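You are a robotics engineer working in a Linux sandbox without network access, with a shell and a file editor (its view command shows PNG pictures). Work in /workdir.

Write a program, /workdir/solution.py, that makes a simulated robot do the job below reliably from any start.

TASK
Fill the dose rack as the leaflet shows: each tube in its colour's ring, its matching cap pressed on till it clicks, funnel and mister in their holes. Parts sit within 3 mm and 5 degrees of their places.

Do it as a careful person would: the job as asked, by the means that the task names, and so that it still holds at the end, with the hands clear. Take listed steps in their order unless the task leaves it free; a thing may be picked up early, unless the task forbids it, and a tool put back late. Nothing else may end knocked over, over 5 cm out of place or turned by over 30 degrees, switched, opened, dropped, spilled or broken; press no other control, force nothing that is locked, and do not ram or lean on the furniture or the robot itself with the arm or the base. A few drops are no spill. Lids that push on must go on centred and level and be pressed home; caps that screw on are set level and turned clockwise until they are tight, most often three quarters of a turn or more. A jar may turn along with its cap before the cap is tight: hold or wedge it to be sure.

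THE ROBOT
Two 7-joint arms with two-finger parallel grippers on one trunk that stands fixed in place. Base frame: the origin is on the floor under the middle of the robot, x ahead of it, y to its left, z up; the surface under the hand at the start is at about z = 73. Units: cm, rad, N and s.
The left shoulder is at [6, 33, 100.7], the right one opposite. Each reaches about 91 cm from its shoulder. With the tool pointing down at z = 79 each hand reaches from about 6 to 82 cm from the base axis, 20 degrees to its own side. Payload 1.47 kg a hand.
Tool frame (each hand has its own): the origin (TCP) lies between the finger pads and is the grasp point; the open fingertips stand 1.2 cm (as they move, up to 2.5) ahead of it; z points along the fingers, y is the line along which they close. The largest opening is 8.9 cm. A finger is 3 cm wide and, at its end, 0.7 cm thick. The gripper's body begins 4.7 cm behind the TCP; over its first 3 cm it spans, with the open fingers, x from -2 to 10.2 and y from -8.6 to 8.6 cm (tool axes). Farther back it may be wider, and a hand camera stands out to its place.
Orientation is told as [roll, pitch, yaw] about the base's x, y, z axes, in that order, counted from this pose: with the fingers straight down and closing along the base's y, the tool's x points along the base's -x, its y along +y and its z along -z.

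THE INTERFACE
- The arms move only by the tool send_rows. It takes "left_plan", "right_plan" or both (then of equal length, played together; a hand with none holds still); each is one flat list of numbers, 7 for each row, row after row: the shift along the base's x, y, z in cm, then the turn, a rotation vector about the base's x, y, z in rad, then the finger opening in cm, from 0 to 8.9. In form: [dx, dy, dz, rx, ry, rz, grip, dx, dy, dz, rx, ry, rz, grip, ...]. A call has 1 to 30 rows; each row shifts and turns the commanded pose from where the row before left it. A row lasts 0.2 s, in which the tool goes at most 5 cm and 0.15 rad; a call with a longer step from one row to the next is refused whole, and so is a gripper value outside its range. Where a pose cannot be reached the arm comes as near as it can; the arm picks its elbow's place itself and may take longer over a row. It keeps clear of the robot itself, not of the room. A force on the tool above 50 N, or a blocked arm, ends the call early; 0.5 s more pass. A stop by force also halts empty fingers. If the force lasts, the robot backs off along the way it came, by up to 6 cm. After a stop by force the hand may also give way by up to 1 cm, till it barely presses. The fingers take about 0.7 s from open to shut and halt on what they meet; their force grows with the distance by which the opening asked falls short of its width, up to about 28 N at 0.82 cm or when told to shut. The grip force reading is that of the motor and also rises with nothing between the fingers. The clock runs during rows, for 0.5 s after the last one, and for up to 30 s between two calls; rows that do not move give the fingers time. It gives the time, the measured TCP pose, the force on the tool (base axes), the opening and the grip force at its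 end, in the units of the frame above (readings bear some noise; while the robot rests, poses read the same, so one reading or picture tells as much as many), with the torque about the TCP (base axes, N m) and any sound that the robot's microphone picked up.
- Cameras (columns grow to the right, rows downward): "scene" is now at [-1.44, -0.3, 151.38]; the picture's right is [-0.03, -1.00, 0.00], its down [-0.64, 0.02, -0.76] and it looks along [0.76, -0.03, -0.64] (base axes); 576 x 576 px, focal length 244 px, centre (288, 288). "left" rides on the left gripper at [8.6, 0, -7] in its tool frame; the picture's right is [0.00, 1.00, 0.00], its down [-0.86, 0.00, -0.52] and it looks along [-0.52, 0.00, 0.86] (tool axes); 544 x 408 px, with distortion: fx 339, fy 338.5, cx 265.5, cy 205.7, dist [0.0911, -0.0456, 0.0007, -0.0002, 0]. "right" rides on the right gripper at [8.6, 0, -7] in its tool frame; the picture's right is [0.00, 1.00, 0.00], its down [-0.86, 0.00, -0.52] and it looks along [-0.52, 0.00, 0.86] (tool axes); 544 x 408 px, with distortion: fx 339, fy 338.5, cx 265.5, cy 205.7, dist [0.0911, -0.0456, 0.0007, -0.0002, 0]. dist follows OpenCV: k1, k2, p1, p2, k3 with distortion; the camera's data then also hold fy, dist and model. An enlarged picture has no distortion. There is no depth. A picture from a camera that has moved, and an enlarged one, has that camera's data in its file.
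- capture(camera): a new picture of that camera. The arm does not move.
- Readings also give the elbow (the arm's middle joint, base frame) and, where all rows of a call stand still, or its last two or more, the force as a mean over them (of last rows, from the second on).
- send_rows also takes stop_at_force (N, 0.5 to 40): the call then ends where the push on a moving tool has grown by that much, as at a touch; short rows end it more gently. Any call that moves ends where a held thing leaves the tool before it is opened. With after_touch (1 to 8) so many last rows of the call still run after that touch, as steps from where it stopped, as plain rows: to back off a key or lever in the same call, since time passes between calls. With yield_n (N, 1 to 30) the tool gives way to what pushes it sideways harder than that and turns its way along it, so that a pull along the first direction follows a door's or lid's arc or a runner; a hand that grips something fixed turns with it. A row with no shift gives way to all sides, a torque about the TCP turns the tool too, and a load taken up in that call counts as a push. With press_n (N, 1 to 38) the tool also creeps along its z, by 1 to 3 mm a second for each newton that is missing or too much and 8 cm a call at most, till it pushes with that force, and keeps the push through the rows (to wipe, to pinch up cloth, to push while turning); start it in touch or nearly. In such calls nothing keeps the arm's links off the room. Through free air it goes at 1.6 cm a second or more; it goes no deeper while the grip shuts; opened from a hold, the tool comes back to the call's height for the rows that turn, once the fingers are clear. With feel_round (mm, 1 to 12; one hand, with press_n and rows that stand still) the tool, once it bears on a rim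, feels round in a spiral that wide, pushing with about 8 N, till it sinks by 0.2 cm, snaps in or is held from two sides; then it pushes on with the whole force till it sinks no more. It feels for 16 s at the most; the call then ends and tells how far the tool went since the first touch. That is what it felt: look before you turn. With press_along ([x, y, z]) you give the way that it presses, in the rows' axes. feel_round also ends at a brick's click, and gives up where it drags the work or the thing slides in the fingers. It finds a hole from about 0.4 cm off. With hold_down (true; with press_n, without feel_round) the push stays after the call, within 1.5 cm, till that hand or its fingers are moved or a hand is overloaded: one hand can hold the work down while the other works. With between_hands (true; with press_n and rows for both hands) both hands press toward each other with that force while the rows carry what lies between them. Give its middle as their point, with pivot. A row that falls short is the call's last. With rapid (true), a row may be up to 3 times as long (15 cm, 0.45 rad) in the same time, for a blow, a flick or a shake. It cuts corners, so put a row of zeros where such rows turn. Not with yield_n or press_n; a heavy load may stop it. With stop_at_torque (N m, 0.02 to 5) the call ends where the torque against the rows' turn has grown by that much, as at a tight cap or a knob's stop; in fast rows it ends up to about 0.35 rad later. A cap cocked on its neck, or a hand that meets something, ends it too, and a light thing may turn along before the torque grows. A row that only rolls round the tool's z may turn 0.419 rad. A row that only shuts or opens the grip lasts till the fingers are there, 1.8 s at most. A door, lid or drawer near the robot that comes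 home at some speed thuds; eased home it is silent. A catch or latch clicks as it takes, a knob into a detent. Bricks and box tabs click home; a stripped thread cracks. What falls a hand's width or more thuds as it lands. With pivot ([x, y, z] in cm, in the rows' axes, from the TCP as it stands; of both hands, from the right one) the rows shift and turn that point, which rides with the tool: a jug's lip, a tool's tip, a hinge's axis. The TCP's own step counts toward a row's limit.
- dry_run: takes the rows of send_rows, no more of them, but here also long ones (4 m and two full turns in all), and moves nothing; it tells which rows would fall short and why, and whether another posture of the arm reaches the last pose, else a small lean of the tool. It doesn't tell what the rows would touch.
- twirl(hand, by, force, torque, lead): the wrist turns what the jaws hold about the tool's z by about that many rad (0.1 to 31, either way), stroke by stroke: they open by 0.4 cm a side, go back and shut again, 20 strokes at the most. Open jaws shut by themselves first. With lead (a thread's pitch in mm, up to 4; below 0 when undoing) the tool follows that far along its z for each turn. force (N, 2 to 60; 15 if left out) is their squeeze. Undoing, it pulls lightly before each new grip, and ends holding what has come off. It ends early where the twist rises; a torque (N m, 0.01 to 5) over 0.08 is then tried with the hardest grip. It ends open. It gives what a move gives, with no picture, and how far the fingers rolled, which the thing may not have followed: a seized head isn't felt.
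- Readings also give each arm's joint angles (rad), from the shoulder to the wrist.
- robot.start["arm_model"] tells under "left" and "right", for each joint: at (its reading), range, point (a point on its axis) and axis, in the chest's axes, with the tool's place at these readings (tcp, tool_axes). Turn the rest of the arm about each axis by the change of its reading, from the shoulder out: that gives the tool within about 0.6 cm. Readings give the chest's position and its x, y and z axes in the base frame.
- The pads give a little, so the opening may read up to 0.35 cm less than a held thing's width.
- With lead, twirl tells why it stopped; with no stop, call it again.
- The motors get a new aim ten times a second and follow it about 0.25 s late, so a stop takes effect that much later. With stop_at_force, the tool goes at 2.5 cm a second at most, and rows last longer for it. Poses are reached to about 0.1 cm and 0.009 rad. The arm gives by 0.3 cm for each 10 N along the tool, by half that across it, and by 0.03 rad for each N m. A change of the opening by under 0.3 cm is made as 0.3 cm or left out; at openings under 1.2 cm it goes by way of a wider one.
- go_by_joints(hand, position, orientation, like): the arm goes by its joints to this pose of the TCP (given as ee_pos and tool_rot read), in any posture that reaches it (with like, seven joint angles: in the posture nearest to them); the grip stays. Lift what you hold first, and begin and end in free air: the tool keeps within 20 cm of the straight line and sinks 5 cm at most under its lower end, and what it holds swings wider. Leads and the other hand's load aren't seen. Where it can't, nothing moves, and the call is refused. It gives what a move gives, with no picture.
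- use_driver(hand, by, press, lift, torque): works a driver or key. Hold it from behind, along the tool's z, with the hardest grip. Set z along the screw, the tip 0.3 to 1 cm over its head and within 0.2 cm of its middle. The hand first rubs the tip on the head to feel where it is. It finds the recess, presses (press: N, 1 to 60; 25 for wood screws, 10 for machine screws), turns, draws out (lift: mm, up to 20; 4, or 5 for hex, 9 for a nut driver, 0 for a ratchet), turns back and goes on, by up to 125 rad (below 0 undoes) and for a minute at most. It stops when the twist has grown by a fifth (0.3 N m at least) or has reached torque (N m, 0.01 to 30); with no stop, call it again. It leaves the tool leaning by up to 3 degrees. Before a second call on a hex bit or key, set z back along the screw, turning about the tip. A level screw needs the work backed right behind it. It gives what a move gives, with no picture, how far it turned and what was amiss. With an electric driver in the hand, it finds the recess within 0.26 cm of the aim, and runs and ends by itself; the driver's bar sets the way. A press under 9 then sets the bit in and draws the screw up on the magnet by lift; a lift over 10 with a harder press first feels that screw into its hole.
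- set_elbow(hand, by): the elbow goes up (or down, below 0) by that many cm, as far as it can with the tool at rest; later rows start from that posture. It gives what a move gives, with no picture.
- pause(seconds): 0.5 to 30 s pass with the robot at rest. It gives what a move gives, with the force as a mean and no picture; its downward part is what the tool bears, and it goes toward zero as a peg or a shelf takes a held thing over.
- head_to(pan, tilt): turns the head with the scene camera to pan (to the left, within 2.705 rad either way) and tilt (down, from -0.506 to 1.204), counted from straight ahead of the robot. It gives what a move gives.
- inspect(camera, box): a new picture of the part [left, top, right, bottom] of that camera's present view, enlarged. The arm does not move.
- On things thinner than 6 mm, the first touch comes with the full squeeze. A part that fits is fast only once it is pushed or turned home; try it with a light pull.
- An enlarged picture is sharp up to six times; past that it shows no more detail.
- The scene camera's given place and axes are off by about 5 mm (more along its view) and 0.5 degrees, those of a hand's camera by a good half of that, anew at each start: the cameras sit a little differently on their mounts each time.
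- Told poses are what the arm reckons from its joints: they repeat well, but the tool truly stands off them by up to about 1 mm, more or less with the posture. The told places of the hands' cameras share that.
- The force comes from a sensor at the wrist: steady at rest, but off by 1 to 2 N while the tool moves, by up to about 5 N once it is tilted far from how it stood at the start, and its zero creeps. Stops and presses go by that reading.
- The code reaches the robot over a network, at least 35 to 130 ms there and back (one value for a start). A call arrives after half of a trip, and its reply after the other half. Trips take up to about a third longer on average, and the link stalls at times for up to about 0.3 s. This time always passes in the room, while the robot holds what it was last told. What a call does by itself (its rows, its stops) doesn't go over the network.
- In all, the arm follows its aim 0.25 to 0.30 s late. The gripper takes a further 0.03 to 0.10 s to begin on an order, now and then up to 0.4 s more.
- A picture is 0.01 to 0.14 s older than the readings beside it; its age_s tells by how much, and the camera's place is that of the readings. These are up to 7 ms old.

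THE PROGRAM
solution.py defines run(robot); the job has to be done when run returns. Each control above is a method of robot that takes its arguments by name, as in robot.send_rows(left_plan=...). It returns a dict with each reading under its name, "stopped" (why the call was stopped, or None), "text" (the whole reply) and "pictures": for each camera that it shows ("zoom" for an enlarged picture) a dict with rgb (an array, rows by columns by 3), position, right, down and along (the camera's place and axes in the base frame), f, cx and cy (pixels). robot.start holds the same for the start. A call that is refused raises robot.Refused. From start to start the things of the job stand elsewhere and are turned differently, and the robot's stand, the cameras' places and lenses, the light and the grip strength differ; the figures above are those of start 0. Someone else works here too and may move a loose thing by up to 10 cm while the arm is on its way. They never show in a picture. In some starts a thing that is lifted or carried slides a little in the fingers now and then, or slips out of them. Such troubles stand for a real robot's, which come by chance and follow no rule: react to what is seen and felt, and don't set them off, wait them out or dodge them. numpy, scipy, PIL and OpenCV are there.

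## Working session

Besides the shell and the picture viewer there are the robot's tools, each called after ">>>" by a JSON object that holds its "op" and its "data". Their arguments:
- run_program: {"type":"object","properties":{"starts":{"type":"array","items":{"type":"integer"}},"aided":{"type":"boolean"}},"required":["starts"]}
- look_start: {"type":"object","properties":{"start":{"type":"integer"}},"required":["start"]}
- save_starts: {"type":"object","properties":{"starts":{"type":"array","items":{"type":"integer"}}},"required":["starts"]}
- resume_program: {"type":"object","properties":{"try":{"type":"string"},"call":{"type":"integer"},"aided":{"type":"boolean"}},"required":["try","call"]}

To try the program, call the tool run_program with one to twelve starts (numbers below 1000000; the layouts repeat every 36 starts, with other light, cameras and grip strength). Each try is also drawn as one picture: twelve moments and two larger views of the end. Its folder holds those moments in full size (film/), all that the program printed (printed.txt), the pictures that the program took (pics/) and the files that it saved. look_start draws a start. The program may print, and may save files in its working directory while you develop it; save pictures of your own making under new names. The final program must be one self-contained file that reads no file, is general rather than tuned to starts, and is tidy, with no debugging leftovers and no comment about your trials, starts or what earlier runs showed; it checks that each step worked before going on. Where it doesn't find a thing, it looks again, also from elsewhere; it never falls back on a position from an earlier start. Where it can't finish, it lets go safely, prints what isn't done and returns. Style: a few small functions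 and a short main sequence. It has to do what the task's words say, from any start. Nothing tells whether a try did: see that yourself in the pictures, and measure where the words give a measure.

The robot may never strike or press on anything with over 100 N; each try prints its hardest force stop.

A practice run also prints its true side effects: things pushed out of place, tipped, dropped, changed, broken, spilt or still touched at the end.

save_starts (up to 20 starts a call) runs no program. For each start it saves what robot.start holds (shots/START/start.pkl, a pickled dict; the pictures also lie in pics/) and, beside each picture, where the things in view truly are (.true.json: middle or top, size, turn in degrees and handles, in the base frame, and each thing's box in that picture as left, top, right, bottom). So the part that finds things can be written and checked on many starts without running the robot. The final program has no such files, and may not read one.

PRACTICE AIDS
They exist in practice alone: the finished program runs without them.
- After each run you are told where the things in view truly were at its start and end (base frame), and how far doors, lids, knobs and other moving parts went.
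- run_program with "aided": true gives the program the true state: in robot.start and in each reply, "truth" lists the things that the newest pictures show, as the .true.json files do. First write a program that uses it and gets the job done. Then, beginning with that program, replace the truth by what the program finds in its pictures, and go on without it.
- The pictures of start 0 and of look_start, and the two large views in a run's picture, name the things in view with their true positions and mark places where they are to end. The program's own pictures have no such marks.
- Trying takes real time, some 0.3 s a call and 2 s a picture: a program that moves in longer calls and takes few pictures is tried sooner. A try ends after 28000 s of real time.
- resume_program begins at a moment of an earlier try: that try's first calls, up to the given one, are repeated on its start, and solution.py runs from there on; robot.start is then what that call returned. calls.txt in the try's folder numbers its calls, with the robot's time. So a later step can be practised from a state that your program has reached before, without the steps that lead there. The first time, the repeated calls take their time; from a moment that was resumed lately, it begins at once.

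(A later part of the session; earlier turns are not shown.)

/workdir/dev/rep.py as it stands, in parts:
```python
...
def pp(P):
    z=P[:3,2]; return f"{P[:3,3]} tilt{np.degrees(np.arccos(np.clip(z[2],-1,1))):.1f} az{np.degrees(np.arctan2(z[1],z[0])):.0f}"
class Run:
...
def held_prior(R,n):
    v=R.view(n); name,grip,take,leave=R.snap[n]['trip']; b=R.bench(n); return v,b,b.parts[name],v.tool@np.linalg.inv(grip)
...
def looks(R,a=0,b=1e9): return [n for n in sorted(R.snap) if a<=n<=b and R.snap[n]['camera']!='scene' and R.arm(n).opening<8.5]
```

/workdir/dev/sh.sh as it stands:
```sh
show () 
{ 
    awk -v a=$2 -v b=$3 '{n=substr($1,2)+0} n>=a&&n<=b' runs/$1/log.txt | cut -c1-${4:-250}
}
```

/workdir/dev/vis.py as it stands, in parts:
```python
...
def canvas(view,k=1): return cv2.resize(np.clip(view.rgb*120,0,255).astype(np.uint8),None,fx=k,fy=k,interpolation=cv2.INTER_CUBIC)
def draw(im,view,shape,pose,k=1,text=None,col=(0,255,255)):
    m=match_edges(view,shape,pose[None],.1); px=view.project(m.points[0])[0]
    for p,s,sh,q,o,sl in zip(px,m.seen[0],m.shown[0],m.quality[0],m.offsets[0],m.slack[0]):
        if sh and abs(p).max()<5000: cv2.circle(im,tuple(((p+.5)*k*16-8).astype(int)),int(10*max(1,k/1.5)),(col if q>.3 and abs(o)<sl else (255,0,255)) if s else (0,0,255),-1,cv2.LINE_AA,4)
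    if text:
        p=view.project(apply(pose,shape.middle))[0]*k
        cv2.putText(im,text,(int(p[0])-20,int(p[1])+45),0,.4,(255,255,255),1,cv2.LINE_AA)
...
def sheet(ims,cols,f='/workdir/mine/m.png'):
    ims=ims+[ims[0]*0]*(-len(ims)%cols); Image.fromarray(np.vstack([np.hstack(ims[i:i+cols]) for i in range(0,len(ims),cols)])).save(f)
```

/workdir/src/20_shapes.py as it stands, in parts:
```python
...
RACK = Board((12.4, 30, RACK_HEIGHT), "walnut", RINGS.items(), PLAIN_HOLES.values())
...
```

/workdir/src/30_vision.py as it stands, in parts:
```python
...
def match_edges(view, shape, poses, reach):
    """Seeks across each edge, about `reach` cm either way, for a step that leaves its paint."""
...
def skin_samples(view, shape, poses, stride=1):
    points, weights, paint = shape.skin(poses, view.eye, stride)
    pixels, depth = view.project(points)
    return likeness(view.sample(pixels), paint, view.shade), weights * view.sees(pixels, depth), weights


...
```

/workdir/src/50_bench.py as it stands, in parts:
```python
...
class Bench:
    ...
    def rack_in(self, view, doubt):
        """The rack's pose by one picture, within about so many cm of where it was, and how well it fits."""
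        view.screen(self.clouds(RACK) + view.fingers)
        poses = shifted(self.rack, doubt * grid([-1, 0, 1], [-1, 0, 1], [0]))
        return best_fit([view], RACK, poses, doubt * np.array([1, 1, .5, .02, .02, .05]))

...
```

```bash
cd /workdir && cat dev/rep.py dev/vis.py dev/t_plan.py dev/data.py; ls runs; nproc; free -g; python dev/sum.py 010 | cut -c1-260
```

```text
exec(open('/workdir/dev/vis.py').read())
import pickle,re,os
np.set_printoptions(precision=2,suppress=True,linewidth=200)
def pp(P):
    z=P[:3,2]; return f"{P[:3,3]} tilt{np.degrees(np.arccos(np.clip(z[2],-1,1))):.1f} az{np.degrees(np.arctan2(z[1],z[0])):.0f}"
class Run:
    def __init__(s,name):
        s.dir=glob.glob(f'/workdir/runs/{name}*')[0] if not os.path.isdir('/workdir/runs/'+name) else '/workdir/runs/'+name
        d=pickle.load(open(s.dir+'/replies.pkl','rb')); s.start,s.log=d[:2]; s.snap=d[2] if len(d)>2 else None
        s.files={int(os.path.basename(f).split('_')[0]):f for f in glob.glob(s.dir+'/pics/*zoom.png')}
        s.num={}; k=0
        zs=sorted(s.files); 
        for i,(name,kw,rep) in enumerate(s.log):
            if name=='inspect' and k<len(zs): s.num[i+1]=zs[k]; k+=1
    def pic(s,n):
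        name,kw,rep=s.log[n-1]; p=dict(rep['pictures']['zoom']); p['rgb']=np.array(Image.open(s.files[s.num[n]]).convert('RGB')); return p
    def readings(s,n):
        r=dict(s.start)
        for name,kw,rep in s.log[:n]:
            if isinstance(rep,dict) and name not in('dry_run',): r.update({k:v for k,v in rep.items() if k!='pictures'})
        return r
    def arm(s,n,side=None): return Arm(None,s.readings(n),side or s.log[n-1][1]['camera'])
    def view(s,n,mount=None,grey=None):
        cam=s.log[n-1][1]['camera']; p=s.pic(n)
        if cam=='scene':
            t=[s.pic(n-2),s.pic(n-1),p]; p={**t[0],'rgb':np.hstack([x['rgb'] for x in t])}
        sn=s.snap[n] if s.snap else s.cams[cam]
        v=View(cam,p,sn['mount'] if mount is None else mount,sn['grey'] if grey is None else grey)
        if cam!='scene':
            a=s.arm(n); v.shade=.4 if a.opening<8.5 else .75; v.tool=a.pose; v.fingers=[apply(a.pose,finger_points(a.opening,fingertip(a.opening),.25))]
        return v
    def bench(s,n):
        sn=s.snap[n]; b=Bench(); b.rack,b.mat,b.leaflet=sn['rack'],sn['mat'],sn['leaflet']
        for k,(pose,placed) in sn['parts'].items(): b.parts[k].pose,b.parts[k].placed=pose,placed
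        return b
class Stop(BaseException): pass
class Replay:
    class Refused(Exception): pass
    def __init__(s,run,upto): s.R,s.n,s.upto,s.start=run,0,upto,run.start
    def __getattr__(s,name):
        def call(**kw):
            s.n+=1
            if s.n>s.upto: raise Stop()
            nm,k,rep=s.R.log[s.n-1]; assert nm==name,(s.n,nm,name)
            if isinstance(rep,str): raise s.Refused(rep)
            return {**rep,'pictures':{'zoom':s.R.pic(s.n)}} if name=='inspect' else rep
        return call
def hsv_stats(v,shape,P,out,key=''):
    pts,w,paint=shape.skin(P[None],v.eye); px,d=v.project(pts); ok=((w>.15)&v.sees(px,d))[0]
    hsv=cv2.cvtColor(v.sample(px[0]).reshape(1,-1,3),cv2.COLOR_RGB2HSV)[0]
    for name,pt in PAINTS.items():
        m=ok&(paint==pt).all(1)
        if m.sum()>3 and name!='plug':
            h=(hsv[m,0]-pt[0]+180)%360-180+pt[0]; out.setdefault((name,key),[]).append([np.median(h),np.median(hsv[m,1]),np.median(hsv[m,2])])
def show_stats(out):
    for k,v in sorted(out.items()):
        q=np.percentile(v,[3,50,97],axis=0).T; print(f'{k[0]:7}{k[1]:10} n{len(v):3} h',q[0].round(),'s',q[1],'v',q[2],PAINTS[k[0]])
def held_prior(R,n):
    v=R.view(n); name,grip,take,leave=R.snap[n]['trip']; b=R.bench(n); return v,b,b.parts[name],v.tool@np.linalg.inv(grip)
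def gamma(v):
    import copy; v=copy.copy(v); v.rgb=np.clip(v.rgb,0,9)**.7*1.1; return v
def looks(R,a=0,b=1e9): return [n for n in sorted(R.snap) if a<=n<=b and R.snap[n]['camera']!='scene' and R.arm(n).opening<8.5]
import glob,json,sys,time
from PIL import Image
sys.path.insert(0,'/workdir/dev')
from data import truth,surveys
for f in sorted(glob.glob('/workdir/src/*.py')): exec(compile(open(f).read(),f,'exec'))
def loadpic(f):
    p=json.load(open(f[:-4]+'.json')); im=np.array(Image.open(f).convert('RGB'))
    if 'dist' in p:
        K=np.array([[p['f'],0,p['cx']-.5],[0,p['fy'],p['cy']-.5],[0,0,1]]); K2=K.copy(); K2[1,1]=p['f']
        im=cv2.undistort(im,K,np.array(p['dist'],float),None,K2)
    p['rgb']=im; return p
def canvas(view,k=1): return cv2.resize(np.clip(view.rgb*120,0,255).astype(np.uint8),None,fx=k,fy=k,interpolation=cv2.INTER_CUBIC)
def draw(im,view,shape,pose,k=1,text=None,col=(0,255,255)):
    m=match_edges(view,shape,pose[None],.1); px=view.project(m.points[0])[0]
    for p,s,sh,q,o,sl in zip(px,m.seen[0],m.shown[0],m.quality[0],m.offsets[0],m.slack[0]):
        if sh and abs(p).max()<5000: cv2.circle(im,tuple(((p+.5)*k*16-8).astype(int)),int(10*max(1,k/1.5)),(col if q>.3 and abs(o)<sl else (255,0,255)) if s else (0,0,255),-1,cv2.LINE_AA,4)
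    if text:
        p=view.project(apply(pose,shape.middle))[0]*k
        cv2.putText(im,text,(int(p[0])-20,int(p[1])+45),0,.4,(255,255,255),1,cv2.LINE_AA)
def survey_view(s,S={}):
    if not S: S.update(surveys())
    p=S[s]; v=View("scene",p,np.eye(4),1.)
    g=np.median(v.sample(v.project(grid(np.arange(32,42),np.arange(-35,35),[73]))[0]),0)
    v=View("scene",p,np.eye(4),g); T=truth(s); b=Bench()
    R,sc=b.find_board(v,RACK,'walnut',77.5,np.arange(72)*np.pi/36,[2,2,1,.03,.03,.2])
    r=T['rack']; d=np.array(r['centre'])+1.75*R[:3,2]-R[:3,3]
    v=View("scene",p,frame(v.pose[:3,:3].T@d),g); b.rack=shifted(R,d); b.find_mat_and_leaflet(v)
    return v,b,T
def crop(view,shape,pose,half=5.5,size=280,text='',marks=True):
    p,d=view.project(apply(pose,shape.middle)); h=half*view.f/d; k=size/(2*h)
    import copy
    v=copy.copy(view); A=np.array([[k,0,(size-1)/2-k*p[0]],[0,k,(size-1)/2-k*p[1]]])
    im=cv2.warpAffine(np.clip(view.rgb*130,0,255).astype(np.uint8),A,(size,size),flags=cv2.INTER_CUBIC)
    if marks:
        m=match_edges(view,shape,pose[None],.1); px=view.project(m.points[0])[0]@A[:,:2].T+A[:,2]
        for p,s,sh,q,o,sl in zip(px,m.seen[0],m.shown[0],m.quality[0],m.offsets[0],m.slack[0]):
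            if sh and abs(p).max()<5000: cv2.circle(im,tuple((p*16).astype(int)),12,((0,255,255) if q>.4 and abs(o)<sl else (255,0,255)) if s else (0,0,255),-1,cv2.LINE_AA,4)
    cv2.putText(im,text,(3,12),0,.42,(255,255,0),1,cv2.LINE_AA); return im
def sheet(ims,cols,f='/workdir/mine/m.png'):
    ims=ims+[ims[0]*0]*(-len(ims)%cols); Image.fromarray(np.vstack([np.hstack(ims[i:i+cols]) for i in range(0,len(ims),cols)])).save(f)
exec(open('/workdir/dev/vis.py').read())
import pickle
# offline planning on the true layouts (headings of lying things are taken as pointing away from the mat)
Arm.can_follow=lambda self,g: True
def bench_of(s):
    T=truth(s); b=Bench(); st=pickle.load(open(f'/workdir/shots/{s}/start.pkl','rb'))
    v=View('scene',st['pictures']['scene'],np.eye(4),1.); g=np.median(v.sample(v.project(grid(np.arange(32,42),np.arange(-35,35),[73]))[0]),0)
    v=View('scene',st['pictures']['scene'],np.eye(4),g)
    r=T['rack']; b.rack=frame(np.array(r['centre'])+[0,0,1.8],turn(UP*np.radians(r['yaw']+90)))
    b.find_mat_and_leaflet(v); m=b.mat[:3,3]; b.mat=frame([round((m[0]-1)/5)*5+1,round((m[1]-2.5)/5)*5+2.5,74]); b.leaflet=b.mat@frame([27.3,7,12.3],turn([0,-1.05,0]))
    for n,t in T.items():
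        if n=='rack': continue
        p=b.parts[n]; c=np.array(t['centre'])
        if t['tilt']>40:
            h=np.radians(t['yaw']+90); d=np.array([np.cos(h),np.sin(h),0])
            e=abs(c-b.mat[:3,3])[:2]-MAT.half; k=np.argmax(e)
            if d[k]*(c-b.mat[:3,3])[k]<0: h+=np.pi
            P=frame(rotation=turn(UP*h)@turn([0,np.radians(t['tilt']),0]))
        else: P=frame(rotation=turn([0,-np.radians(t['tilt']),0]))
        p.pose=shifted(P,c-apply(P,p.shape.middle))
        if 'cap' not in n: p.pose[2,3]+=t['foot_top_z'][0]-p.cloud[:,2].min()
    return b,[Arm(None,st,x) for x in('left','right')]
for s in [int(a) for a in sys.argv[1:]] or range(36):
    b,arms=bench_of(s); out=f'{s}:'; t0=time.time()
    for step in STEPS:
        for k in range(14):
            pend=[b.parts[n] for n in step if not b.parts[n].placed and b.parts[n].pose is not None]
            if not pend: break
            t=next_trip(b,arms,pend)
            if t is None: out+=f' FAIL{[p.name for p in pend]}'; break
            beta=np.degrees(np.arctan2(-t.grip[0,2],-t.grip[2,2]))
            if t.cost>3 or t.stop is not None or t.part not in pend: out+=f" | {t.part.name} {t.arm.side[0]} c{t.cost:.1f} b{beta:.0f}"+('' if t.stop is None else f"->spot{t.stop[:2,3].round()}t{np.degrees(np.arccos(t.stop[2,2])):.0f}")+('' if t.part in pend else ' CLEAR')
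            t.part.placed=t.stop is None; t.part.pose=b.rack@t.part.slot if t.stop is None else t.stop
    print(f'{time.time()-t0:.0f}s',out,flush=True)
import pickle,glob,json,numpy as np
def truth(s):
    T={}
    for c in ['scene','left','right']:
        for t in json.load(open(f'/workdir/shots/{s%36}/pics/000_{c}.true.json'))['things']:
            n=t['name'].replace(' dose','').replace('tube cap','cap').replace('bean ','').replace('walnut ','')
            T[n]=t
    return T
def surveys():
    out={}
    for f in sorted(glob.glob('/workdir/runs/00[78]_start*/survey.pkl')):
        s=int(f.split('start')[1].split('/')[0]); L,st=pickle.load(open(f,'rb'))
        if '/007' in f:
            if s in(40,41,42,43): continue
            p=dict(L[0]); p['rgb']=np.hstack([L[0]['rgb'][:,:494],L[1]['rgb'][:,:494],L[2]['rgb']])
        else:
            p=dict(L[0]); p['rgb']=np.hstack([l['rgb'] for l in L])
        out[s]=p
    return out
003_start0
004_start0
005_start0
006_start0
007_start36
007_start37
007_start38
007_start39
007_start40
007_start41
007_start42
007_start43
007_start44
007_start45
007_start46
007_start47
008_start41
008_start43
008_start48
008_start49
008_start52
008_start53
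008_start54
008_start55
008_start56
008_start57
008_start63
008_start64
009_start0
010_start10
010_start3
010_start9
2
               total        used        free      shared  buff/cache   available
Mem:               3           0           3           0           0           3
Swap:              0           0           0
== 010_start10
 cal [ 51.39 -13.77  77.63] tilt0.1 az-142 misfit 0.3 
38 t65 white tube left c0.0 beta-0 [65.2 28.4 74.1]: c0.46 g.89 g.73 IN0.01
56 t108 orange tube right c0.0 beta-0 [ 64.0 -35.5 74.0]: c0.87 STOP@62(the held thing left the tool; the commanded pose is now the )
76 t142 orange tube left c7.0 beta-50 [ 71.3 -15.0 75.8] tilt90.0 az157: c0.7 FETCH-FAIL
83 t155 orange tube right c7.7 beta-90 [ 71.3 -14.9 75.8] tilt90.0 az158 stop [28.3 -0.9 74.7] tilt90.0 az-30: c0.82 g.67/SLID0.80 setdown GONE scene ['orange tube']
107 t200 orange tube right c4.5 beta-40 [27.1 -0.5 74.7] tilt89.9 az-30: c0.76 g.81 g.66/SLID0.76 IN0.15
127 t238 purple tube right c0.3 beta-10 [ 74.8 -30.9 73.9]: c0.4 g.49 g.44 IN-0.0
146 t270 green tube left c0.2 beta10 [74.2 27.8 74.0]: c0.54 g.74 g.75 feel INSERT-FAIL8.48 dry! g.70 setdown GONE scene ['green tube']
179 t338 green tube left c6.5 beta-90 [78.7 27.8 75.8] tilt89.9 az-179 stop [28.3 -5.1 74.7] tilt90.0 az30: c0.76 g.68/SLID0.82 setdown
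194 t366 green tube left c3.9 beta-40 [28.3 -5.1 74.7] tilt90.0 az30: c0.76 g.69/SLID0.77 g.75 feel INSERT-FAIL3.68 dry! g.84 setdown
219 t415 green tube left c3.9 beta-40 [27.2 -4.8 74.7] tilt90.0 az27: c0.72 g.67 g.64 feel INSERT-FAIL4.03 dry! g.66 setdown
244 t461 green tube left c3.9 beta-40 [27.2 -4.8 74.7] tilt90.0 az28: c0.73 g.57/SLID0.78 g.78 feel INSERT-FAIL3.6 dry! g.79 setdown
269 t508 green tube left c3.9 beta-40 [27.2 -4.8 74.7] tilt90.0 az28: c0.74 g.77 g.78 feel INSERT-FAIL3.75 dry! g.86 setdown
294 t556 green tube left c3.9 beta-40 [27.2 -4.8 74.7] tilt90.0 az28: c0.73 g.66 g.66/SLID0.76 feel INSERT-FAIL4.14 dry! g.84 setdown
319 t603 green tube left c3.9 beta-40 [27.3 -4.8 74.7] tilt90.0 az28: c0.74 g.73 g.70 feel INSERT-FAIL3.76 dry! g.88 setdown
344 t651 green tube left c3.9 beta-40 [27.2 -4.8 74.7] tilt90.0 az28: c0.73 g.70 g.78 feel INSERT-FAIL4.26 dry! g.86 setdown
369 t698 green tube left c3.9 beta-40 [27.3 -4.9 74.7] tilt90.0 az27: c0.76 g.80 g.73 feel INSERT-FAIL4.04 dry! g.87 setdown
394 t745 green tube left c3.9 beta-40 [27.2 -4.9 74.7] tilt90.0 az28: c0.7 g.72 g.72 feel INSERT-FAIL3.96 dry! g.82 setdown
419 t792 green tube left c3.9 beta-40 [27.2 -5.0 74.7] tilt90.0 az28: c0.73 g.71 g.76 feel INSERT-FAIL4.02 dry! g.77 setdown
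444 t838 white cap right c2.6 beta-0 [ 50.1 -49.7 73.9]: c0.61 g.48/SLID0.55 g.53/SLID0.60 p16 p27 STOP@458(the force on the tool passed its limit at 177 N (the reading) p38 INSERT-FAIL-6.57
473 t883 orange cap right c2.5 beta-0 [48.9 6.0 74.0]: c0.91 g.67 g.63 p16 <snap> IN-0.05
492 t911 purple cap left c3.0 beta-10 [47.8 25.3 74.0]: c0.66 g.74 g.75 feel INSERT-FAIL1.21 dry! g.52/SLID0.67 <pop> setdown
516 t959 purple cap left c3.2 beta-0 [47.8 25.3 74. ]: c0.71 g.80 g.89 p16 p27 p38 <snap> IN-1.14
536 t998 ['white cap']:
540 t1003 ['white cap']:
543 t1003 ['white cap']:
547 t1003 pink tube left c0.2 beta10 [72.4 10.6 74.0]: c0.61 g.63 g.51 IN0.05 GONE scene ['funnel']
573 t1054 blue tube right c0.9 beta10 [ 73.8 -41.3 73.9]: c0.46 g.75 g.74 NOSEAT INSERT-FAIL2.85 g.72 g.72 NOSEAT INSERT-FAIL2.78 g.75 g.73 IN0.02
603 t1098 yellow tube right c1.0 beta10 [70.9 -4.7 74. ]: c0.75 g.94 g.93 IN0.04 GONE scene ['funnel']
629 t1140 red tube right c0.3 beta-10 [ 68.0 -41.5 73.9]: c0.82 g.85 g.84 NOSEAT INSERT-FAIL2.88 g.82 g.86 NOSEAT INSERT-FAIL2.82 g.85 g.83 NOSEAT INSERT-FAIL2.78 g.82 g.84 NOSEAT INSERT-FAIL2.87 g.86 setdown GONE scene ['funnel']
676 t1206 red tube right c0.3 beta-10 [ 68.0 -41.4 74. ]: c0.82 g.83 g.85 NOSEAT INSERT-FAIL2.79 g.82 g.83 NOSEAT INSERT-FAIL2.91 g.82 g.87 NOSEAT INSERT-FAIL2.81 g.81 g.84 NOSEAT INSERT-FAIL2.82 g.84 setdown
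715 t1261 red tube right c0.3 beta-10 [ 68. -41.4 74. ]: c0.77 g.83 g.84 NOSEAT INSERT-FAIL2.88 g.83 g.86 NOSEAT INSERT-FAIL2.79 g.79 g.87 NOSEAT INSERT-FAIL2.78 g.81 g.85 NOSEAT INSERT-FAIL2.8 g.77 setdown
754 t1307 red tube right c0.3 beta-10 [ 67.9 -41.5 74. ]: c0.83 g.84 g.83 NOSEAT INSERT-FAIL2.8 g.81 g.87 NOSEAT INSERT-FAIL2.79 g.81 g.83 NOSEAT INSERT-FAIL2.77 g.82 g.87 NOSEAT INSERT-FAIL2.83 g.85 setdown
793 t1354 red tube right c0.3 beta-10 [ 68.0 -41.5 74. ]: GONE right ['green cap'] c0.81! FETCH-FAIL
808 t1378 red tube right c0.3 beta-10 [ 68.0 -41.5 74.0]: c0.79 g.80 g.85 NOSEAT INSERT-FAIL2.78 g.82 g.89 NOSEAT INSERT-FAIL2.85 g.80 g.84 NOSEAT INSERT-FAIL2.72 g.82 g.83 NOSEAT INSERT-FAIL2.8 g.78 setdown
847 t1426 red tube right c0.3 beta-10 [ 68. -41.5 74. ]: c0.82 g.88 g.88 NOSEAT INSERT-FAIL2.85 g.81 g.86 NOSEAT INSERT-FAIL2.87 g.83 g.86 NOSEAT INSERT-FAIL2.79 g.81 g.91 NOSEAT INSERT-FAIL2.78 g.91 setdown
886 t1473 red tube right c0.7 beta10 [ 68.0 -41.5 74. ]: c0.7 g.85 NOSEAT g.86 g.85 NOSEAT INSERT-FAIL2.94 g.85
end 909 1500 2252
== 010_start3
 cal [56.57 -2.48 77.49] tilt0.2 az-147 misfit 0.7 
38 t64 white tube left c0.2 beta-0 [69.5 26.5 73.9]: c0.13! FETCH-FAIL
53 t108 white tube left c0.2 beta-10 [69.6 26.5 73.9]: c0.83 g.65 g.68 IN0.0
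71 t138 orange tube right c0.2 beta10 [ 71.5 -15.0 73.9]: c0.82 g.85 g.83 IN0.03
89 t167 purple tube right c0.2 beta10 [ 75.3 -21.7 73.9]: c0.51 g.91 g.89 IN-0.02
107 t197 green tube left c0.0 beta-0 [66.3 39.2 73.9]: c0.48 g.67 g.68 IN0.03
125 t227 white cap right c2.8 beta-0 [ 50.3 -23.8 73.9]: c0.66 g.69 g.66 p16 p27 <snap> IN-0.07
145 t256 orange cap right c2.5 beta-0 [40.6 14.4 72.9]: c0.91 g.83 g.88 p16 <snap> IN-0.16
164 t285 purple cap left c4.3 beta-10 [42.5 28. 72.9]: c0.83 FETCH-FAIL
171 t292 purple cap right c6.2 beta-0 [42.5 28.0 72.7] tilt1.0 az-76: c0.79 FETCH-FAIL
178 t304 purple cap left c5.0 beta-30 [42.5 28.1 72.9]: c0.82 g.60/SLID0.71 g.76 NOSEAT INSERT-FAIL1.31 g.73 g.79 feel p16 p27 <snap> IN-0.19
205 t345 green cap right c5.1 beta-30 [ 41.6 -37.9 72.9]: c0.87 g.64 NOSEAT g.70/SLID0.79 NOSEAT g.79 NOSEAT g.73 NOSEAT g.86 setdown
248 t413 green cap right c4.5 beta-10 [ 41.6 -37.7 73. ]: c0.86 g.73 NOSEAT g.78 NOSEAT g.73 NOSEAT g.79 NOSEAT g.91 setdown
291 t478 green cap right c4.5 beta-10 [ 41.8 -37.7 73. ]: c0.88 g.76 NOSEAT g.79 NOSEAT g.78 NOSEAT g.79 NOSEAT g.90 setdown
334 t542 green cap right c4.4 beta-10 [ 42.1 -37.8 73. ]: c0.88 FETCH-FAIL
341 t550 green cap right c5.1 beta-30 [ 42.3 -37.8 72.9]: c0.89 g.62 NOSEAT g.82 setdown
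364 t591 green cap left c3.0 beta-0 [35.0 0.0 73. ]: c0.87 g.76 g.83 p16 p27 <snap> IN-0.19
384 t623 pink tube left c0.5 beta10 [72.6 4.3 73.9]: c0.18! FETCH-FAIL
399 t652 pink tube left c0.7 beta-20 [72.6 4.3 73.9]: c0.74 g.76 g.78 IN0.03
418 t687 blue tube right c0.9 beta10 [ 61.5 -22.7 73.9]: c0.3 g.59 NOSEAT g.59 g.52 NOSEAT INSERT-FAIL2.84 g.57 NOSEAT g.57 NOSEAT g.57 setdown
460 t740 blue tube right c0.9 beta10 [ 61.6 -22.6 74. ]: c0.21 g.53 g.40 NOSEAT INSERT-FAIL2.81 g.50 g.39 NOSEAT INSERT-FAIL2.8 g.46 NOSEAT g.49 g.38 NOSEAT INSERT-FAIL2.77 g.52 setdown
500 t790 blue tube right c0.9 beta10 [ 61.7 -22.6 74. ]: c0.26 g.48/SLID0.54 NOSEAT g.53 NOSEAT g.55 NOSEAT g.57 NOSEAT g.61 setdown
543 t846 blue tube right c0.9 beta-10 [ 61.6 -22.5 74. ]: c0.71 g.80 g.78 IN0.1
561 t875 yellow tube right c1.5 beta-30 [73.8 -0.8 74.0]: c0.82 g.83 g.85 IN-0.04 GONE scene ['funnel']
588 t926 red tube right c0.9 beta10 [ 63.1 -30.2 73.9]: c0.65 g.77 NOSEAT g.75 NOSEAT g.76 NOSEAT g.76 NOSEAT g.83 setdown
631 t994 red tube right c0.9 beta10 [ 63.0 -30.0 74. ]: c0.61 g.81 NOSEAT g.81 NOSEAT g.79 NOSEAT g.78 NOSEAT g.79 setdown
674 t1055 red tube right c0.9 beta10 [ 63.2 -30.0 74. ]: c0.65 g.77 NOSEAT g.75 NOSEAT g.74 NOSEAT g.73 NOSEAT g.80 setdown
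717 t1121 red tube right c0.9 beta10 [ 63.1 -30.2 74. ]: c0.6 g.84 NOSEAT g.80 NOSEAT g.80 NOSEAT g.81 NOSEAT g.82 setdown
760 t1181 red tube right c0.9 beta-10 [ 63.3 -30.1 74. ]: c0.78 g.82 g.79 NOSEAT INSERT-FAIL2.8 g.82 g.80 NOSEAT INSERT-FAIL2.87 g.80 g.80 NOSEAT INSERT-FAIL2.75 g.83 g.80 NOSEAT INSERT-FAIL2.84 g.80 setdown
801 t1237 red tube right c0.9 beta-10 [ 63.3 -30.1 74. ]: c0.76 g.81 g.79 NOSEAT INSERT-FAIL2.83 g.78 g.79 NOSEAT INSERT-FAIL2.79 g.80 g.79 NOSEAT INSERT-FAIL2.83 g.81 g.78 NOSEAT INSERT-FAIL2.84 g.77 setdown
842 t1293 red tube right c0.9 beta10 [ 63.3 -30.1 74. ]: c0.7 g.81 NOSEAT g.80 NOSEAT g.79 NOSEAT g.81 NOSEAT g.88 setdown
886 t1363 red tube right c0.9 beta10 [ 63.1 -30.1 74. ]: c0.61 g.83 NOSEAT g.83 NOSEAT g.83 NOSEAT g.84 NOSEAT g.84 setdown
929 t1423 red tube right c0.9 beta-10 [ 63.3 -30.0 74. ]: c0.77 g.84 g.78 NOSEAT INSERT-FAIL2.87 g.84 g.81 NOSEAT INSERT-FAIL2.84 g.82 g.81 NOSEAT INSERT-FAIL2.79 g.86 g.78 NOSEAT INSERT-FAIL2.89 g.84 setdown
969 t1474 red tube right c0.9 beta10 [ 63.3 -30.1 74. ]: c0.62 g.81 NOSEAT g.80 NOSEAT
end 985 1502 2366
== 010_start9
 cal [56.47 -7.47 77.66] tilt0.1 az-125 misfit 0.74  cal [56.46 -7.45 77.67] tilt0.0 az-59 misfit 0.58 
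62 t106 white tube left c0.2 beta10 [67.3 32.0 74.0]: c0.22 g.33 g.26/SLID0.49 IN-0.24 GONE scene ['white tube']
110 t211 orange tube right c0.0 beta-0 [ 62.5 -26.3 74.1]: c0.85 g.86 g.85 IN0.01
128 t246 purple tube right c0.2 beta10 [ 76.5 -33.6 74.0]: c0.38 STOP@134(the held thing left the tool; the commanded pose is now the )
148 t280 green tube left c0.0 beta-0 [62.7 39.0 73.0]: c0.67 g.65 g.61 IN0.04
167 t312 funnel right c0.4 beta-20 [ 76.2 -43.0 73.9] stop [35. -4.5 73. ]: c0.77 g.75 setdown
182 t354 ['purple tube']:
185 t354 ['purple tube']:
188 t354 ['purple tube']:
192 t354 orange cap right c3.8 beta-0 [44.1 10.9 73.8] tilt26.0 az177: c0.41 g.87 g.88 p16 <snap> IN-0.02
212 t442 green cap right c3.0 beta-10 [ 49.2 -31.2 74.1 ]: c0.64 g.97 g.95 p16 p27 <snap> IN-0.15
232 t474 pink tube left c0.1 beta-0 [66.6 12.8 74.0]: c0.49 g.64 g.70 IN-0.03
251 t504 blue tube right c0.9 beta10 [ 65.9 -19.6 74.1]: c0.6 g.76 g.68 IN0.05
269 t533 yellow tube right c0.2 beta-0 [ 70.7 -14.5 74.1]: c0.74 g.87 g.71 IN0.02
287 t560 red tube right c0.9 beta10 [ 70.3 -34.5 74.0]: c0.75 g.90 g.79 NOSEAT INSERT-FAIL2.84 g.89 g.86 NOSEAT INSERT-FAIL2.8 g.89 g.84 NOSEAT INSERT-FAIL2.79 g.89 g.84 NOSEAT INSERT-FAIL2.81 g.87 setdown
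326 t610 red tube right c0.9 beta10 [ 70.2 -34.4 74. ]: c0.81 g.88 g.83 NOSEAT INSERT-FAIL2.85 g.88 g.83 NOSEAT INSERT-FAIL2.89 g.89 g.85 NOSEAT INSERT-FAIL2.82 g.87 g.85 NOSEAT INSERT-FAIL2.84 g.81 setdown
365 t666 red tube right c0.9 beta10 [ 70.2 -34.5 74. ]: c0.76 g.81 g.77 NOSEAT INSERT-FAIL2.8 g.79 g.74 NOSEAT INSERT-FAIL2.96 g.80 g.75 IN0.02
395 t707 pink cap right c2.5 beta-0 [ 54.4 -44.1 74.1]: c0.69 g.83 NOSEAT g.95 g.99 p16 <snap> IN-0.08
421 t744 blue cap right c2.5 beta-0 [45.1 17.3 74. ]: c0.77 g.75 g.85 p16 <snap> IN-0.01
440 t775 yellow cap left c6.0 beta-30 [ 42.6 -29.1 73. ]: c0.96 g.80 NOSEAT g.74 setdown
464 t822 yellow cap left c2.5 beta-0 [ 33.5 -21.0 73. ]: c0.95 g.72 g.72 NOSEAT INSERT-FAIL1.28 g.80 NOSEAT g.83 NOSEAT g.65 g.67 NOSEAT INSERT-FAIL1.33 g.93 setdown
506 t883 yellow cap left c2.5 beta-0 [ 33.7 -21.1 73. ]: c0.86 g.70 g.69 NOSEAT INSERT-FAIL1.18 g.90 g.93 p16 <snap> IN-0.06
531 t924 red cap left c6.9 beta-30 [54.6 27.4 74.0]: c0.9 g.94 NOSEAT g.95 NOSEAT g.95 NOSEAT g.91 NOSEAT g.93 setdown
574 t990 red cap left c6.9 beta-30 [54.6 27.4 74. ]: c0.89 g.93 NOSEAT g.72 NOSEAT g.73 NOSEAT g.71 NOSEAT g.91 setdown
617 t1055 red cap left c6.9 beta-30 [54.5 27.4 74. ]: c0.83 g.91 NOSEAT g.91 NOSEAT g.92 NOSEAT <thud> STOP@644(the held thing left the tool; the commanded pose is now the )
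658 t1120 red cap right c5.5 beta10 [50.9 11.9 74.1 ]: c0.85 g.90 NOSEAT g.92 NOSEAT g.94 NOSEAT g.93 NOSEAT g.49 setdown
701 t1191 red cap left c6.9 beta-30 [50.9 12.1 74. ]: c0.93 g.92 NOSEAT g.91 NOSEAT g.83 NOSEAT g.85 NOSEAT g.89 setdown
745 t1258 red cap left c6.9 beta-30 [51.0 11.9 74. ]: c0.9 g.92 NOSEAT g.93 NOSEAT g.87 NOSEAT <thud> STOP@773(the held thing left the tool; the commanded pose is now the ) <thud>
786 t1326 ['red cap']:
789 t1326 ['red cap']:
793 t1326 mister left c1.8 beta10 [65.3 24.2 74.0]: c0.56 g.39 g.43/SLID0.48 NOSEAT INSERT-FAIL3.03 g.57/SLID0.68 g.64 p10 IN-0.18
818 t1376 funnel right c0.2 beta-10 [35.0 -4.4 73. ]: c0.89 <thud> STOP@824(the held thing left the tool; the commanded pose is now the )
838 t1412 funnel right c4.1 beta-50 [36.8 -3.4 74.2] tilt72.5 az19: c0.84 g.83 g.73 NOSEAT INSERT-FAIL2.84 g.79 g.72 NOSEAT INSERT-FAIL2.84 g.82 g.76 NOSEAT INSERT-FAIL2.74 g.80 g.72 NOSEAT INSERT-FAIL2.81 g.79 setdown
880 t1489 funnel right c4.1 beta-50 [36.8 -3.3 74.2] tilt72.5 az19: c0.85
end 885 1500 2176
```

```bash
cd /workdir && cat > /tmp/a.py <<'E'
exec(open('/workdir/dev/rep.py').read())
ims=[]
for name,ns in (('010_start3',[(205,215),(418,428),(588,598),(760,772)]),('010_start9',[(287,298),(440,450),(531,541),(838,850)]),('010_start10',[(573,584)])):
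    R=Run(name)
    for a,b in ns:
        n=looks(R,a,b)[-1]
        v,B,part,P=held_prior(R,n); part.pose=P
        pose,m=B.rack_in(v,.3)
        f=match_edges(v,RACK,pose[None],.08); ring=RACK.edge_table[:,6]!=19
        s=skin_samples(v,RACK,pose[None]); rs=RACK.skin_table[:,3]!=19
        print(name,n,part.name,round(m,2),'ring seen',f.seen[0,ring].sum(),'good',(f.quality[0,ring]>.4).sum(),'wal seen',f.seen[0,~ring].sum(),'good',(f.quality[0,~ring]>.4).sum(),'skin ring',s[1][0,rs].sum(),(s[0]*s[1])[0,rs].sum().round(),'wal',s[1][0,~rs].sum(),(s[0]*s[1])[0,~rs].sum().round(),pp(pose))
        im=canvas(v); draw(im,v,RACK,pose); ims.append(cv2.resize(im,(560,420),interpolation=cv2.INTER_AREA))
sheet(ims,3)
E
python /tmp/a.py
```

```text
010_start3 212 green cap 0.06 ring seen 42 good 42 wal seen 17 good 17 skin ring 9.0 9.0 wal 0.0 0.0 [56.78 -2.35 77.58] tilt0.6 az123
010_start3 425 blue tube 0.22 ring seen 65 good 65 wal seen 43 good 36 skin ring 15.0 15.0 wal 17.0 4.0 [56.72 -2.34 77.42] tilt0.1 az72
010_start3 595 red tube 0.18 ring seen 70 good 69 wal seen 12 good 9 skin ring 16.0 16.0 wal 13.0 5.0 [56.78 -2.37 77.47] tilt0.2 az-122
010_start3 771 red tube 0.19 ring seen 58 good 57 wal seen 52 good 46 skin ring 15.0 15.0 wal 4.0 4.0 [56.73 -2.49 77.43] tilt0.3 az-86
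010_start9 297 red tube 0.23 ring seen 75 good 74 wal seen 8 good 8 skin ring 17.0 17.0 wal 15.0 7.0 [56.45 -7.37 77.64] tilt0.1 az136
010_start9 449 yellow cap 0.11 ring seen 49 good 47 wal seen 22 good 21 skin ring 10.0 10.0 wal 5.0 5.0 [56.54 -7.43 77.66] tilt0.0 az-148
010_start9 538 red cap 0.02 ring seen 18 good 18 wal seen 7 good 7 skin ring 4.0 4.0 wal 3.0 3.0 [56.51 -7.5  77.69] tilt0.3 az50
010_start9 850 funnel 0.01 ring seen 106 good 7 wal seen 80 good 38 skin ring 26.0 0.0 wal 16.0 2.0 [56.53 -7.41 77.55] tilt0.5 az108
010_start10 583 blue tube 0.12 ring seen 29 good 27 wal seen 29 good 29 skin ring 7.0 7.0 wal 14.0 12.0 [ 50.53 -11.79  77.58] tilt0.1 az171
```

View /workdir/mine/m.png

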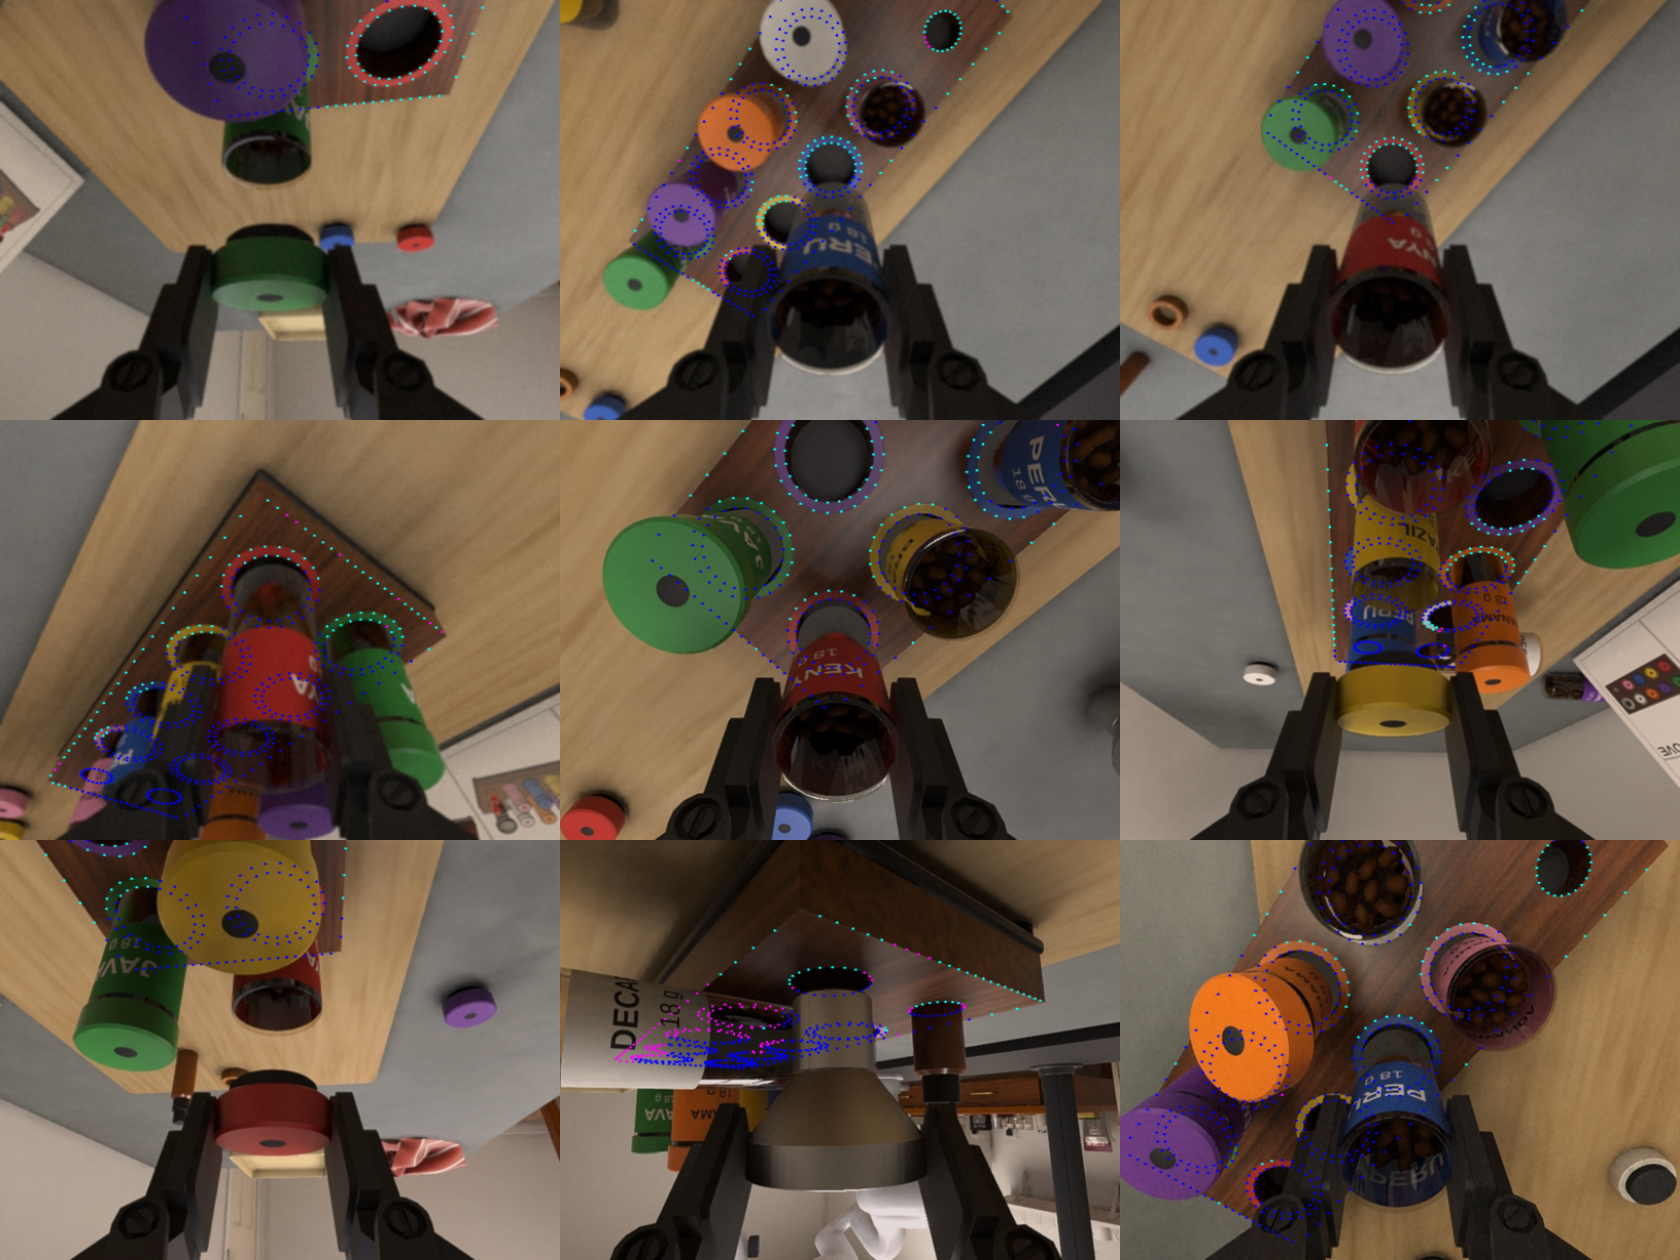

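```bash
cd /workdir && tail -1 runs/009_start0/log.txt | cut -c1-80; grep -h "^\[\(100\|101\|102\|300\|301\|302\|303\) " runs/009_start0/log.txt runs/010_start3/log.txt | cut -c1-60; . dev/sh.sh; show 010_start10 146 162 330; python - <<'E'
import pickle
st,L,S=pickle.load(open('/workdir/runs/010_start10/replies.pkl','rb'))
import json
print(json.dumps(st['arm_model']['left']))
for i in range(146,161):
    n,kw,r=L[i-1]
    if n in('send_rows',): print(i,r['left_ee_pos'],r['left_tool_rot'],r['left_joint angles'],r['left_elbow'])
print(L[153][2]['text'])
E
```

```text
[1615 t2708 r2924]   find funnel 7 [ 57.32 -38.11  75.29] tilt71.9 az-71 0.44
[100 t223 r177]   grip True [-0.94  0.02  6.66] tilt172.0 az
[100 t223 r177]   rack r [61.45 -7.52 77.72] tilt0.1 az88 0.
[100 t223 r177]   seat [64.45 -7.31 75.52] tilt0.1 az88 held
[101 t224 r178]    send r {}  [64.53, -7.3, 84.96] F [-0.3, 
[102 t225 r179]    send r {}  [64.42, -7.2, 84.77] F [0.2, 0
[300 t590 r526]    send l {}  [65.37, 6.63, 94.93] F [-0.1, 
[301 t590 r527]   grip True [-0.04 -0.04  8.28] tilt162.5 az
[301 t590 r527]   rack l [61.58 -7.45 77.75] tilt0.4 az-165 
[301 t590 r527]   seat [64.62  4.25 75.59] tilt0.4 az-165 he
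[302 t592 r529]    send l {}  [65.23, 6.73, 87.63] F [-0.3, 
[303 t593 r530]    send l {'stop_at_force': 4}  [65.34, 6.58
[101 t191 r234]    send r {'stop_at_force': 4} STOP [59.8, 3
[101 t191 r234]   INSERT True gap -0.02 [59.6   3.47 75.26] 
[302 t497 r719]   rack s [56.57 -2.49 77.49] tilt0.2 az26 0.
[146 t270 r345] TRIP green tube left c0.2 beta10 grip[0.39 0.   8.32] from [74.21 27.85 74.08] tilt0.1 az3 stop None
[148 t275 r350]   confirm True [74.17 27.78 74.05] tilt0.1 az163 0.54
[150 t278 r353]    send l {'stop_at_force': 5}  [73.75, 27.85, 82.36] F [0.1, -0.2, 0.4] o 4.88 []
[151 t280 r354]   fetch True 3.52 [-1.06  0.01  8.24] tilt169.8 az-1
[152 t285 r365]    send l {}  [47.75, -10.81, 95.46] F [-0.1, -0.5, -0.7] o 3.52 ['left hand out of reach, approached as far as the arm can: row 23 (row 23: joint 1 at its end (1 is at the shoulder); short by 1.0 cm and 0.035 rad)']
[153 t285 r366]   grip True [-1.01  0.01  8.16] tilt169.7 az-1 0.74 | [-1.01  0.02  8.16] tilt169.8 az-2 0.75 |
[153 t285 r366]   rack l [ 51.4  -13.78  77.6 ] tilt0.2 az58 0.83
[153 t285 r366]   seat [ 41.33 -20.29  75.43] tilt0.2 az58 held [ 47.53 -10.58  87.24] tilt4.6 az-85
[154 t286 r368]    send l {}  [47.62, -11.03, 95.17] F [0.2, -0.4, -0.4] o 3.52 ['left hand out of reach, approached as far as the arm can: row 1 (row 1: joint 1 at its end (1 is at the shoulder); short by 1.3 cm and 0.0 rad)']
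[155 t287 r370]    send l {'stop_at_force': 4}  [47.47, -11.4, 94.76] F [0.0, -0.5, -0.6] o 3.52 ['left hand out of reach, approached as far as the arm can: row 3 (row 3: joint 1 at its end (1 is at the shoulder); short by 0.7 cm and 0.0 rad)']
[156 t287 r371]   grip True [-1.05 -0.    8.14] tilt169.8 az-2 0.75 | [-1.05  0.01  8.14] tilt169.9 az-2 0.75 |
[156 t287 r371]   rack l [ 51.42 -13.78  77.6 ] tilt0.2 az59 0.82
[156 t287 r371]   seat [ 41.35 -20.29  75.44] tilt0.2 az59 held [ 47.3  -11.25  86.55] tilt3.8 az-84
[157 t288 r373]    send l {}  [47.28, -11.68, 94.31] F [0.2, -0.4, -0.3] o 3.52 ['left hand out of reach, approached as far as the arm can: row 1 (row 1: joint 1 at its end (1 is at the shoulder); short by 1.2 cm and 0.0 rad)']
[158 t289 r375]    send l {'stop_at_force': 4}  [47.07, -11.98, 93.83] F [0.2, -0.2, -0.4] o 3.52 ['left hand out of reach, approached as far as the arm can: row 4 (row 4: joint 1 at its end (1 is at the shoulder); short by 0.4 cm and 0.0 rad)']
[159 t290 r377]    send l {'stop_at_force': 4}  [46.96, -12.26, 93.39] F [0.2, -0.4, -0.5] o 3.52 ['left hand out of reach, approached as far as the arm can: row 3 (row 3: joint 1 at its end (1 is at the shoulder); short by 0.4 cm and 0.0 rad)']
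[160 t308 r418]    send l {'press_n': 8, 'feel_round': 4}  [47.44, -12.48, 92.09] F [-1.3, -0.5, 7.8] o 3.52 ['left hand out of reach, approached as far as the arm can: row 8 (row 8: joint 1 at its end (1 is at the shoulder); short by 0.0 cm and 0.0 rad)', 'the left tool went since the first touch: [0.49, -0.12, 0.0]']
[160 t308 r418]   INSERT False gap 8.48 [ 47.3  -12.52  83.88] tilt2.4 az-84
[161 t308 r419]    dry left hand would fall short: row 1, 2, 3, 4, 5, 6, 7, 8, 9, 10, 12, 13, 14, 15, 16, 17, 18, 19, 20 (row 1: joint 1 at its end (1 is at the shoulder); short by 0.4 cm and 0.052 rad; another posture of the arm reaches the last pose)
[162 t309 r421]    send l {}  [47.44, -12.47, 92.09] F [0.4, -0.5, 1.0] o 3.52 ['left hand out of reach, approached as far as the arm can: row 1 (row 1: joint 1 at its end (1 is at the shoulder); short by 2.6 cm and 0.0 rad)']
{"at": [0.92398, -0.43703, -0.47264, 2.02406, -0.19408, 1.51303, -2.64016], "range": [[-3.05433, 3.05433], [-2.02458, 2.05949], [-3.05433, 3.05433], [-0.05236, 3.15905], [-3.05433, 3.05433], [-1.65806, 3.10669], [-3.05433, 3.05433]], "point": [[6.0, 33.0, 0.0], [6.0, 33.0, 0.0], [-1.48, 42.9, 26.55], [2.98, 40.96, 28.52], [34.07, 25.62, 34.13], [34.07, 25.62, 34.13], [40.73, 21.96, 24.43]], "axis": [[0.0, 0.0, -1.0], [0.798, 0.6027, 0.0], [0.2551, -0.3378, -0.906], [0.462, 0.8657, -0.1927], [-0.8754, 0.48, 0.0579], [0.4808, 0.8768, -0.0002], [0.0003, 0.0001, 1.0]], "slides": [false, false, false, false, false, false, false], "tcp": [40.73, 21.96, 9.45], "tool_axes": [[-1.0, 0.0001, 0.0003], [0.0001, 1.0, -0.0001], [-0.0003, -0.0001, -1.0]]}
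147 [73.1, 27.78, 86.31] [0.0, 0.173, -3.133] [2.663, -0.846, -2.327, 1.408, -0.723, 1.005, 0.471] [29.28, 40.81, 117.39]
149 [73.74, 27.74, 85.81] [0.0, 0.171, -3.133] [2.683, -0.873, -2.335, 1.372, -0.731, 1.012, 0.468] [29.89, 40.59, 116.68]
150 [73.75, 27.85, 82.36] [-0.002, 0.18, -3.133] [2.683, -0.918, -2.356, 1.403, -0.777, 0.941, 0.496] [30.51, 40.99, 115.6]
151 [73.73, 27.84, 82.34] [-0.002, 0.18, -3.124] [2.684, -0.918, -2.358, 1.403, -0.778, 0.942, 0.506] [30.51, 40.99, 115.6]
152 [47.75, -10.81, 95.46] [0.034, 0.108, 1.166] [3.061, -1.084, -1.611, 1.391, -0.993, 1.555, -0.661] [32.29, 29.8, 114.2]
154 [47.62, -11.03, 95.17] [0.028, 0.115, 1.167] [3.06, -1.089, -1.613, 1.403, -0.997, 1.538, -0.654] [32.39, 29.89, 114.1]
155 [47.47, -11.4, 94.76] [0.026, 0.12, 1.177] [3.06, -1.075, -1.635, 1.415, -0.979, 1.506, -0.646] [32.29, 29.91, 114.31]
157 [47.28, -11.68, 94.31] [0.026, 0.122, 1.177] [3.063, -1.08, -1.641, 1.422, -0.983, 1.496, -0.639] [32.41, 29.81, 114.2]
158 [47.07, -11.98, 93.83] [0.021, 0.131, 1.187] [3.058, -1.164, -1.56, 1.433, -1.079, 1.538, -0.592] [33.2, 30.01, 112.31]
159 [46.96, -12.26, 93.39] [0.021, 0.133, 1.187] [3.063, -1.173, -1.564, 1.436, -1.087, 1.531, -0.585] [33.3, 29.88, 112.12]
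160 [47.44, -12.48, 92.09] [0.014, 0.14, 1.187] [3.061, -1.182, -1.59, 1.443, -1.093, 1.492, -0.592] [33.5, 29.88, 111.69]
time: 285.7
left_ee_pos: [47.62, -11.03, 95.17]
left_tool_rot: [0.028, 0.115, 1.167]
left_ft_force: [0.2, -0.4, -0.4]
left_torque: [0.07, 0.01, -0.01]
left_opening: 3.52
left_grasp_force: 27.4
left_joint angles: [3.06, -1.089, -1.613, 1.403, -0.997, 1.538, -0.654]
left_elbow: [32.39, 29.89, 114.1]
left hand out of reach, approached as far as the arm can: row 1 (row 1: joint 1 at its end (1 is at the shoulder); short by 1.3 cm and 0.0 rad)
right_ee_pos: [32.01, -53.99, 102.0]
right_tool_rot: [0.002, -0.002, 2.365]
right_ft_force: [0.2, 0.5, -0.1]
right_torque: [-0.07, 0.02, 0.0]
right_opening: 4.36
right_grasp_force: 0.1
right_joint angles: [-0.66, -0.492, -0.014, 2.351, -0.009, 1.285, 0.106]
right_elbow: [-1.28, -27.42, 128.98]
left joints allow a turn about the tool's z of: [2.443, -3.665]
chest position: [-0.0, -0.01, 100.7]
chest axes: [[1.0, 0.0, 0.0], [0.0, 1.0, 0.0], [0.0, 0.0, 1.0]]
head pan, tilt: [0.0, 0.869]
```

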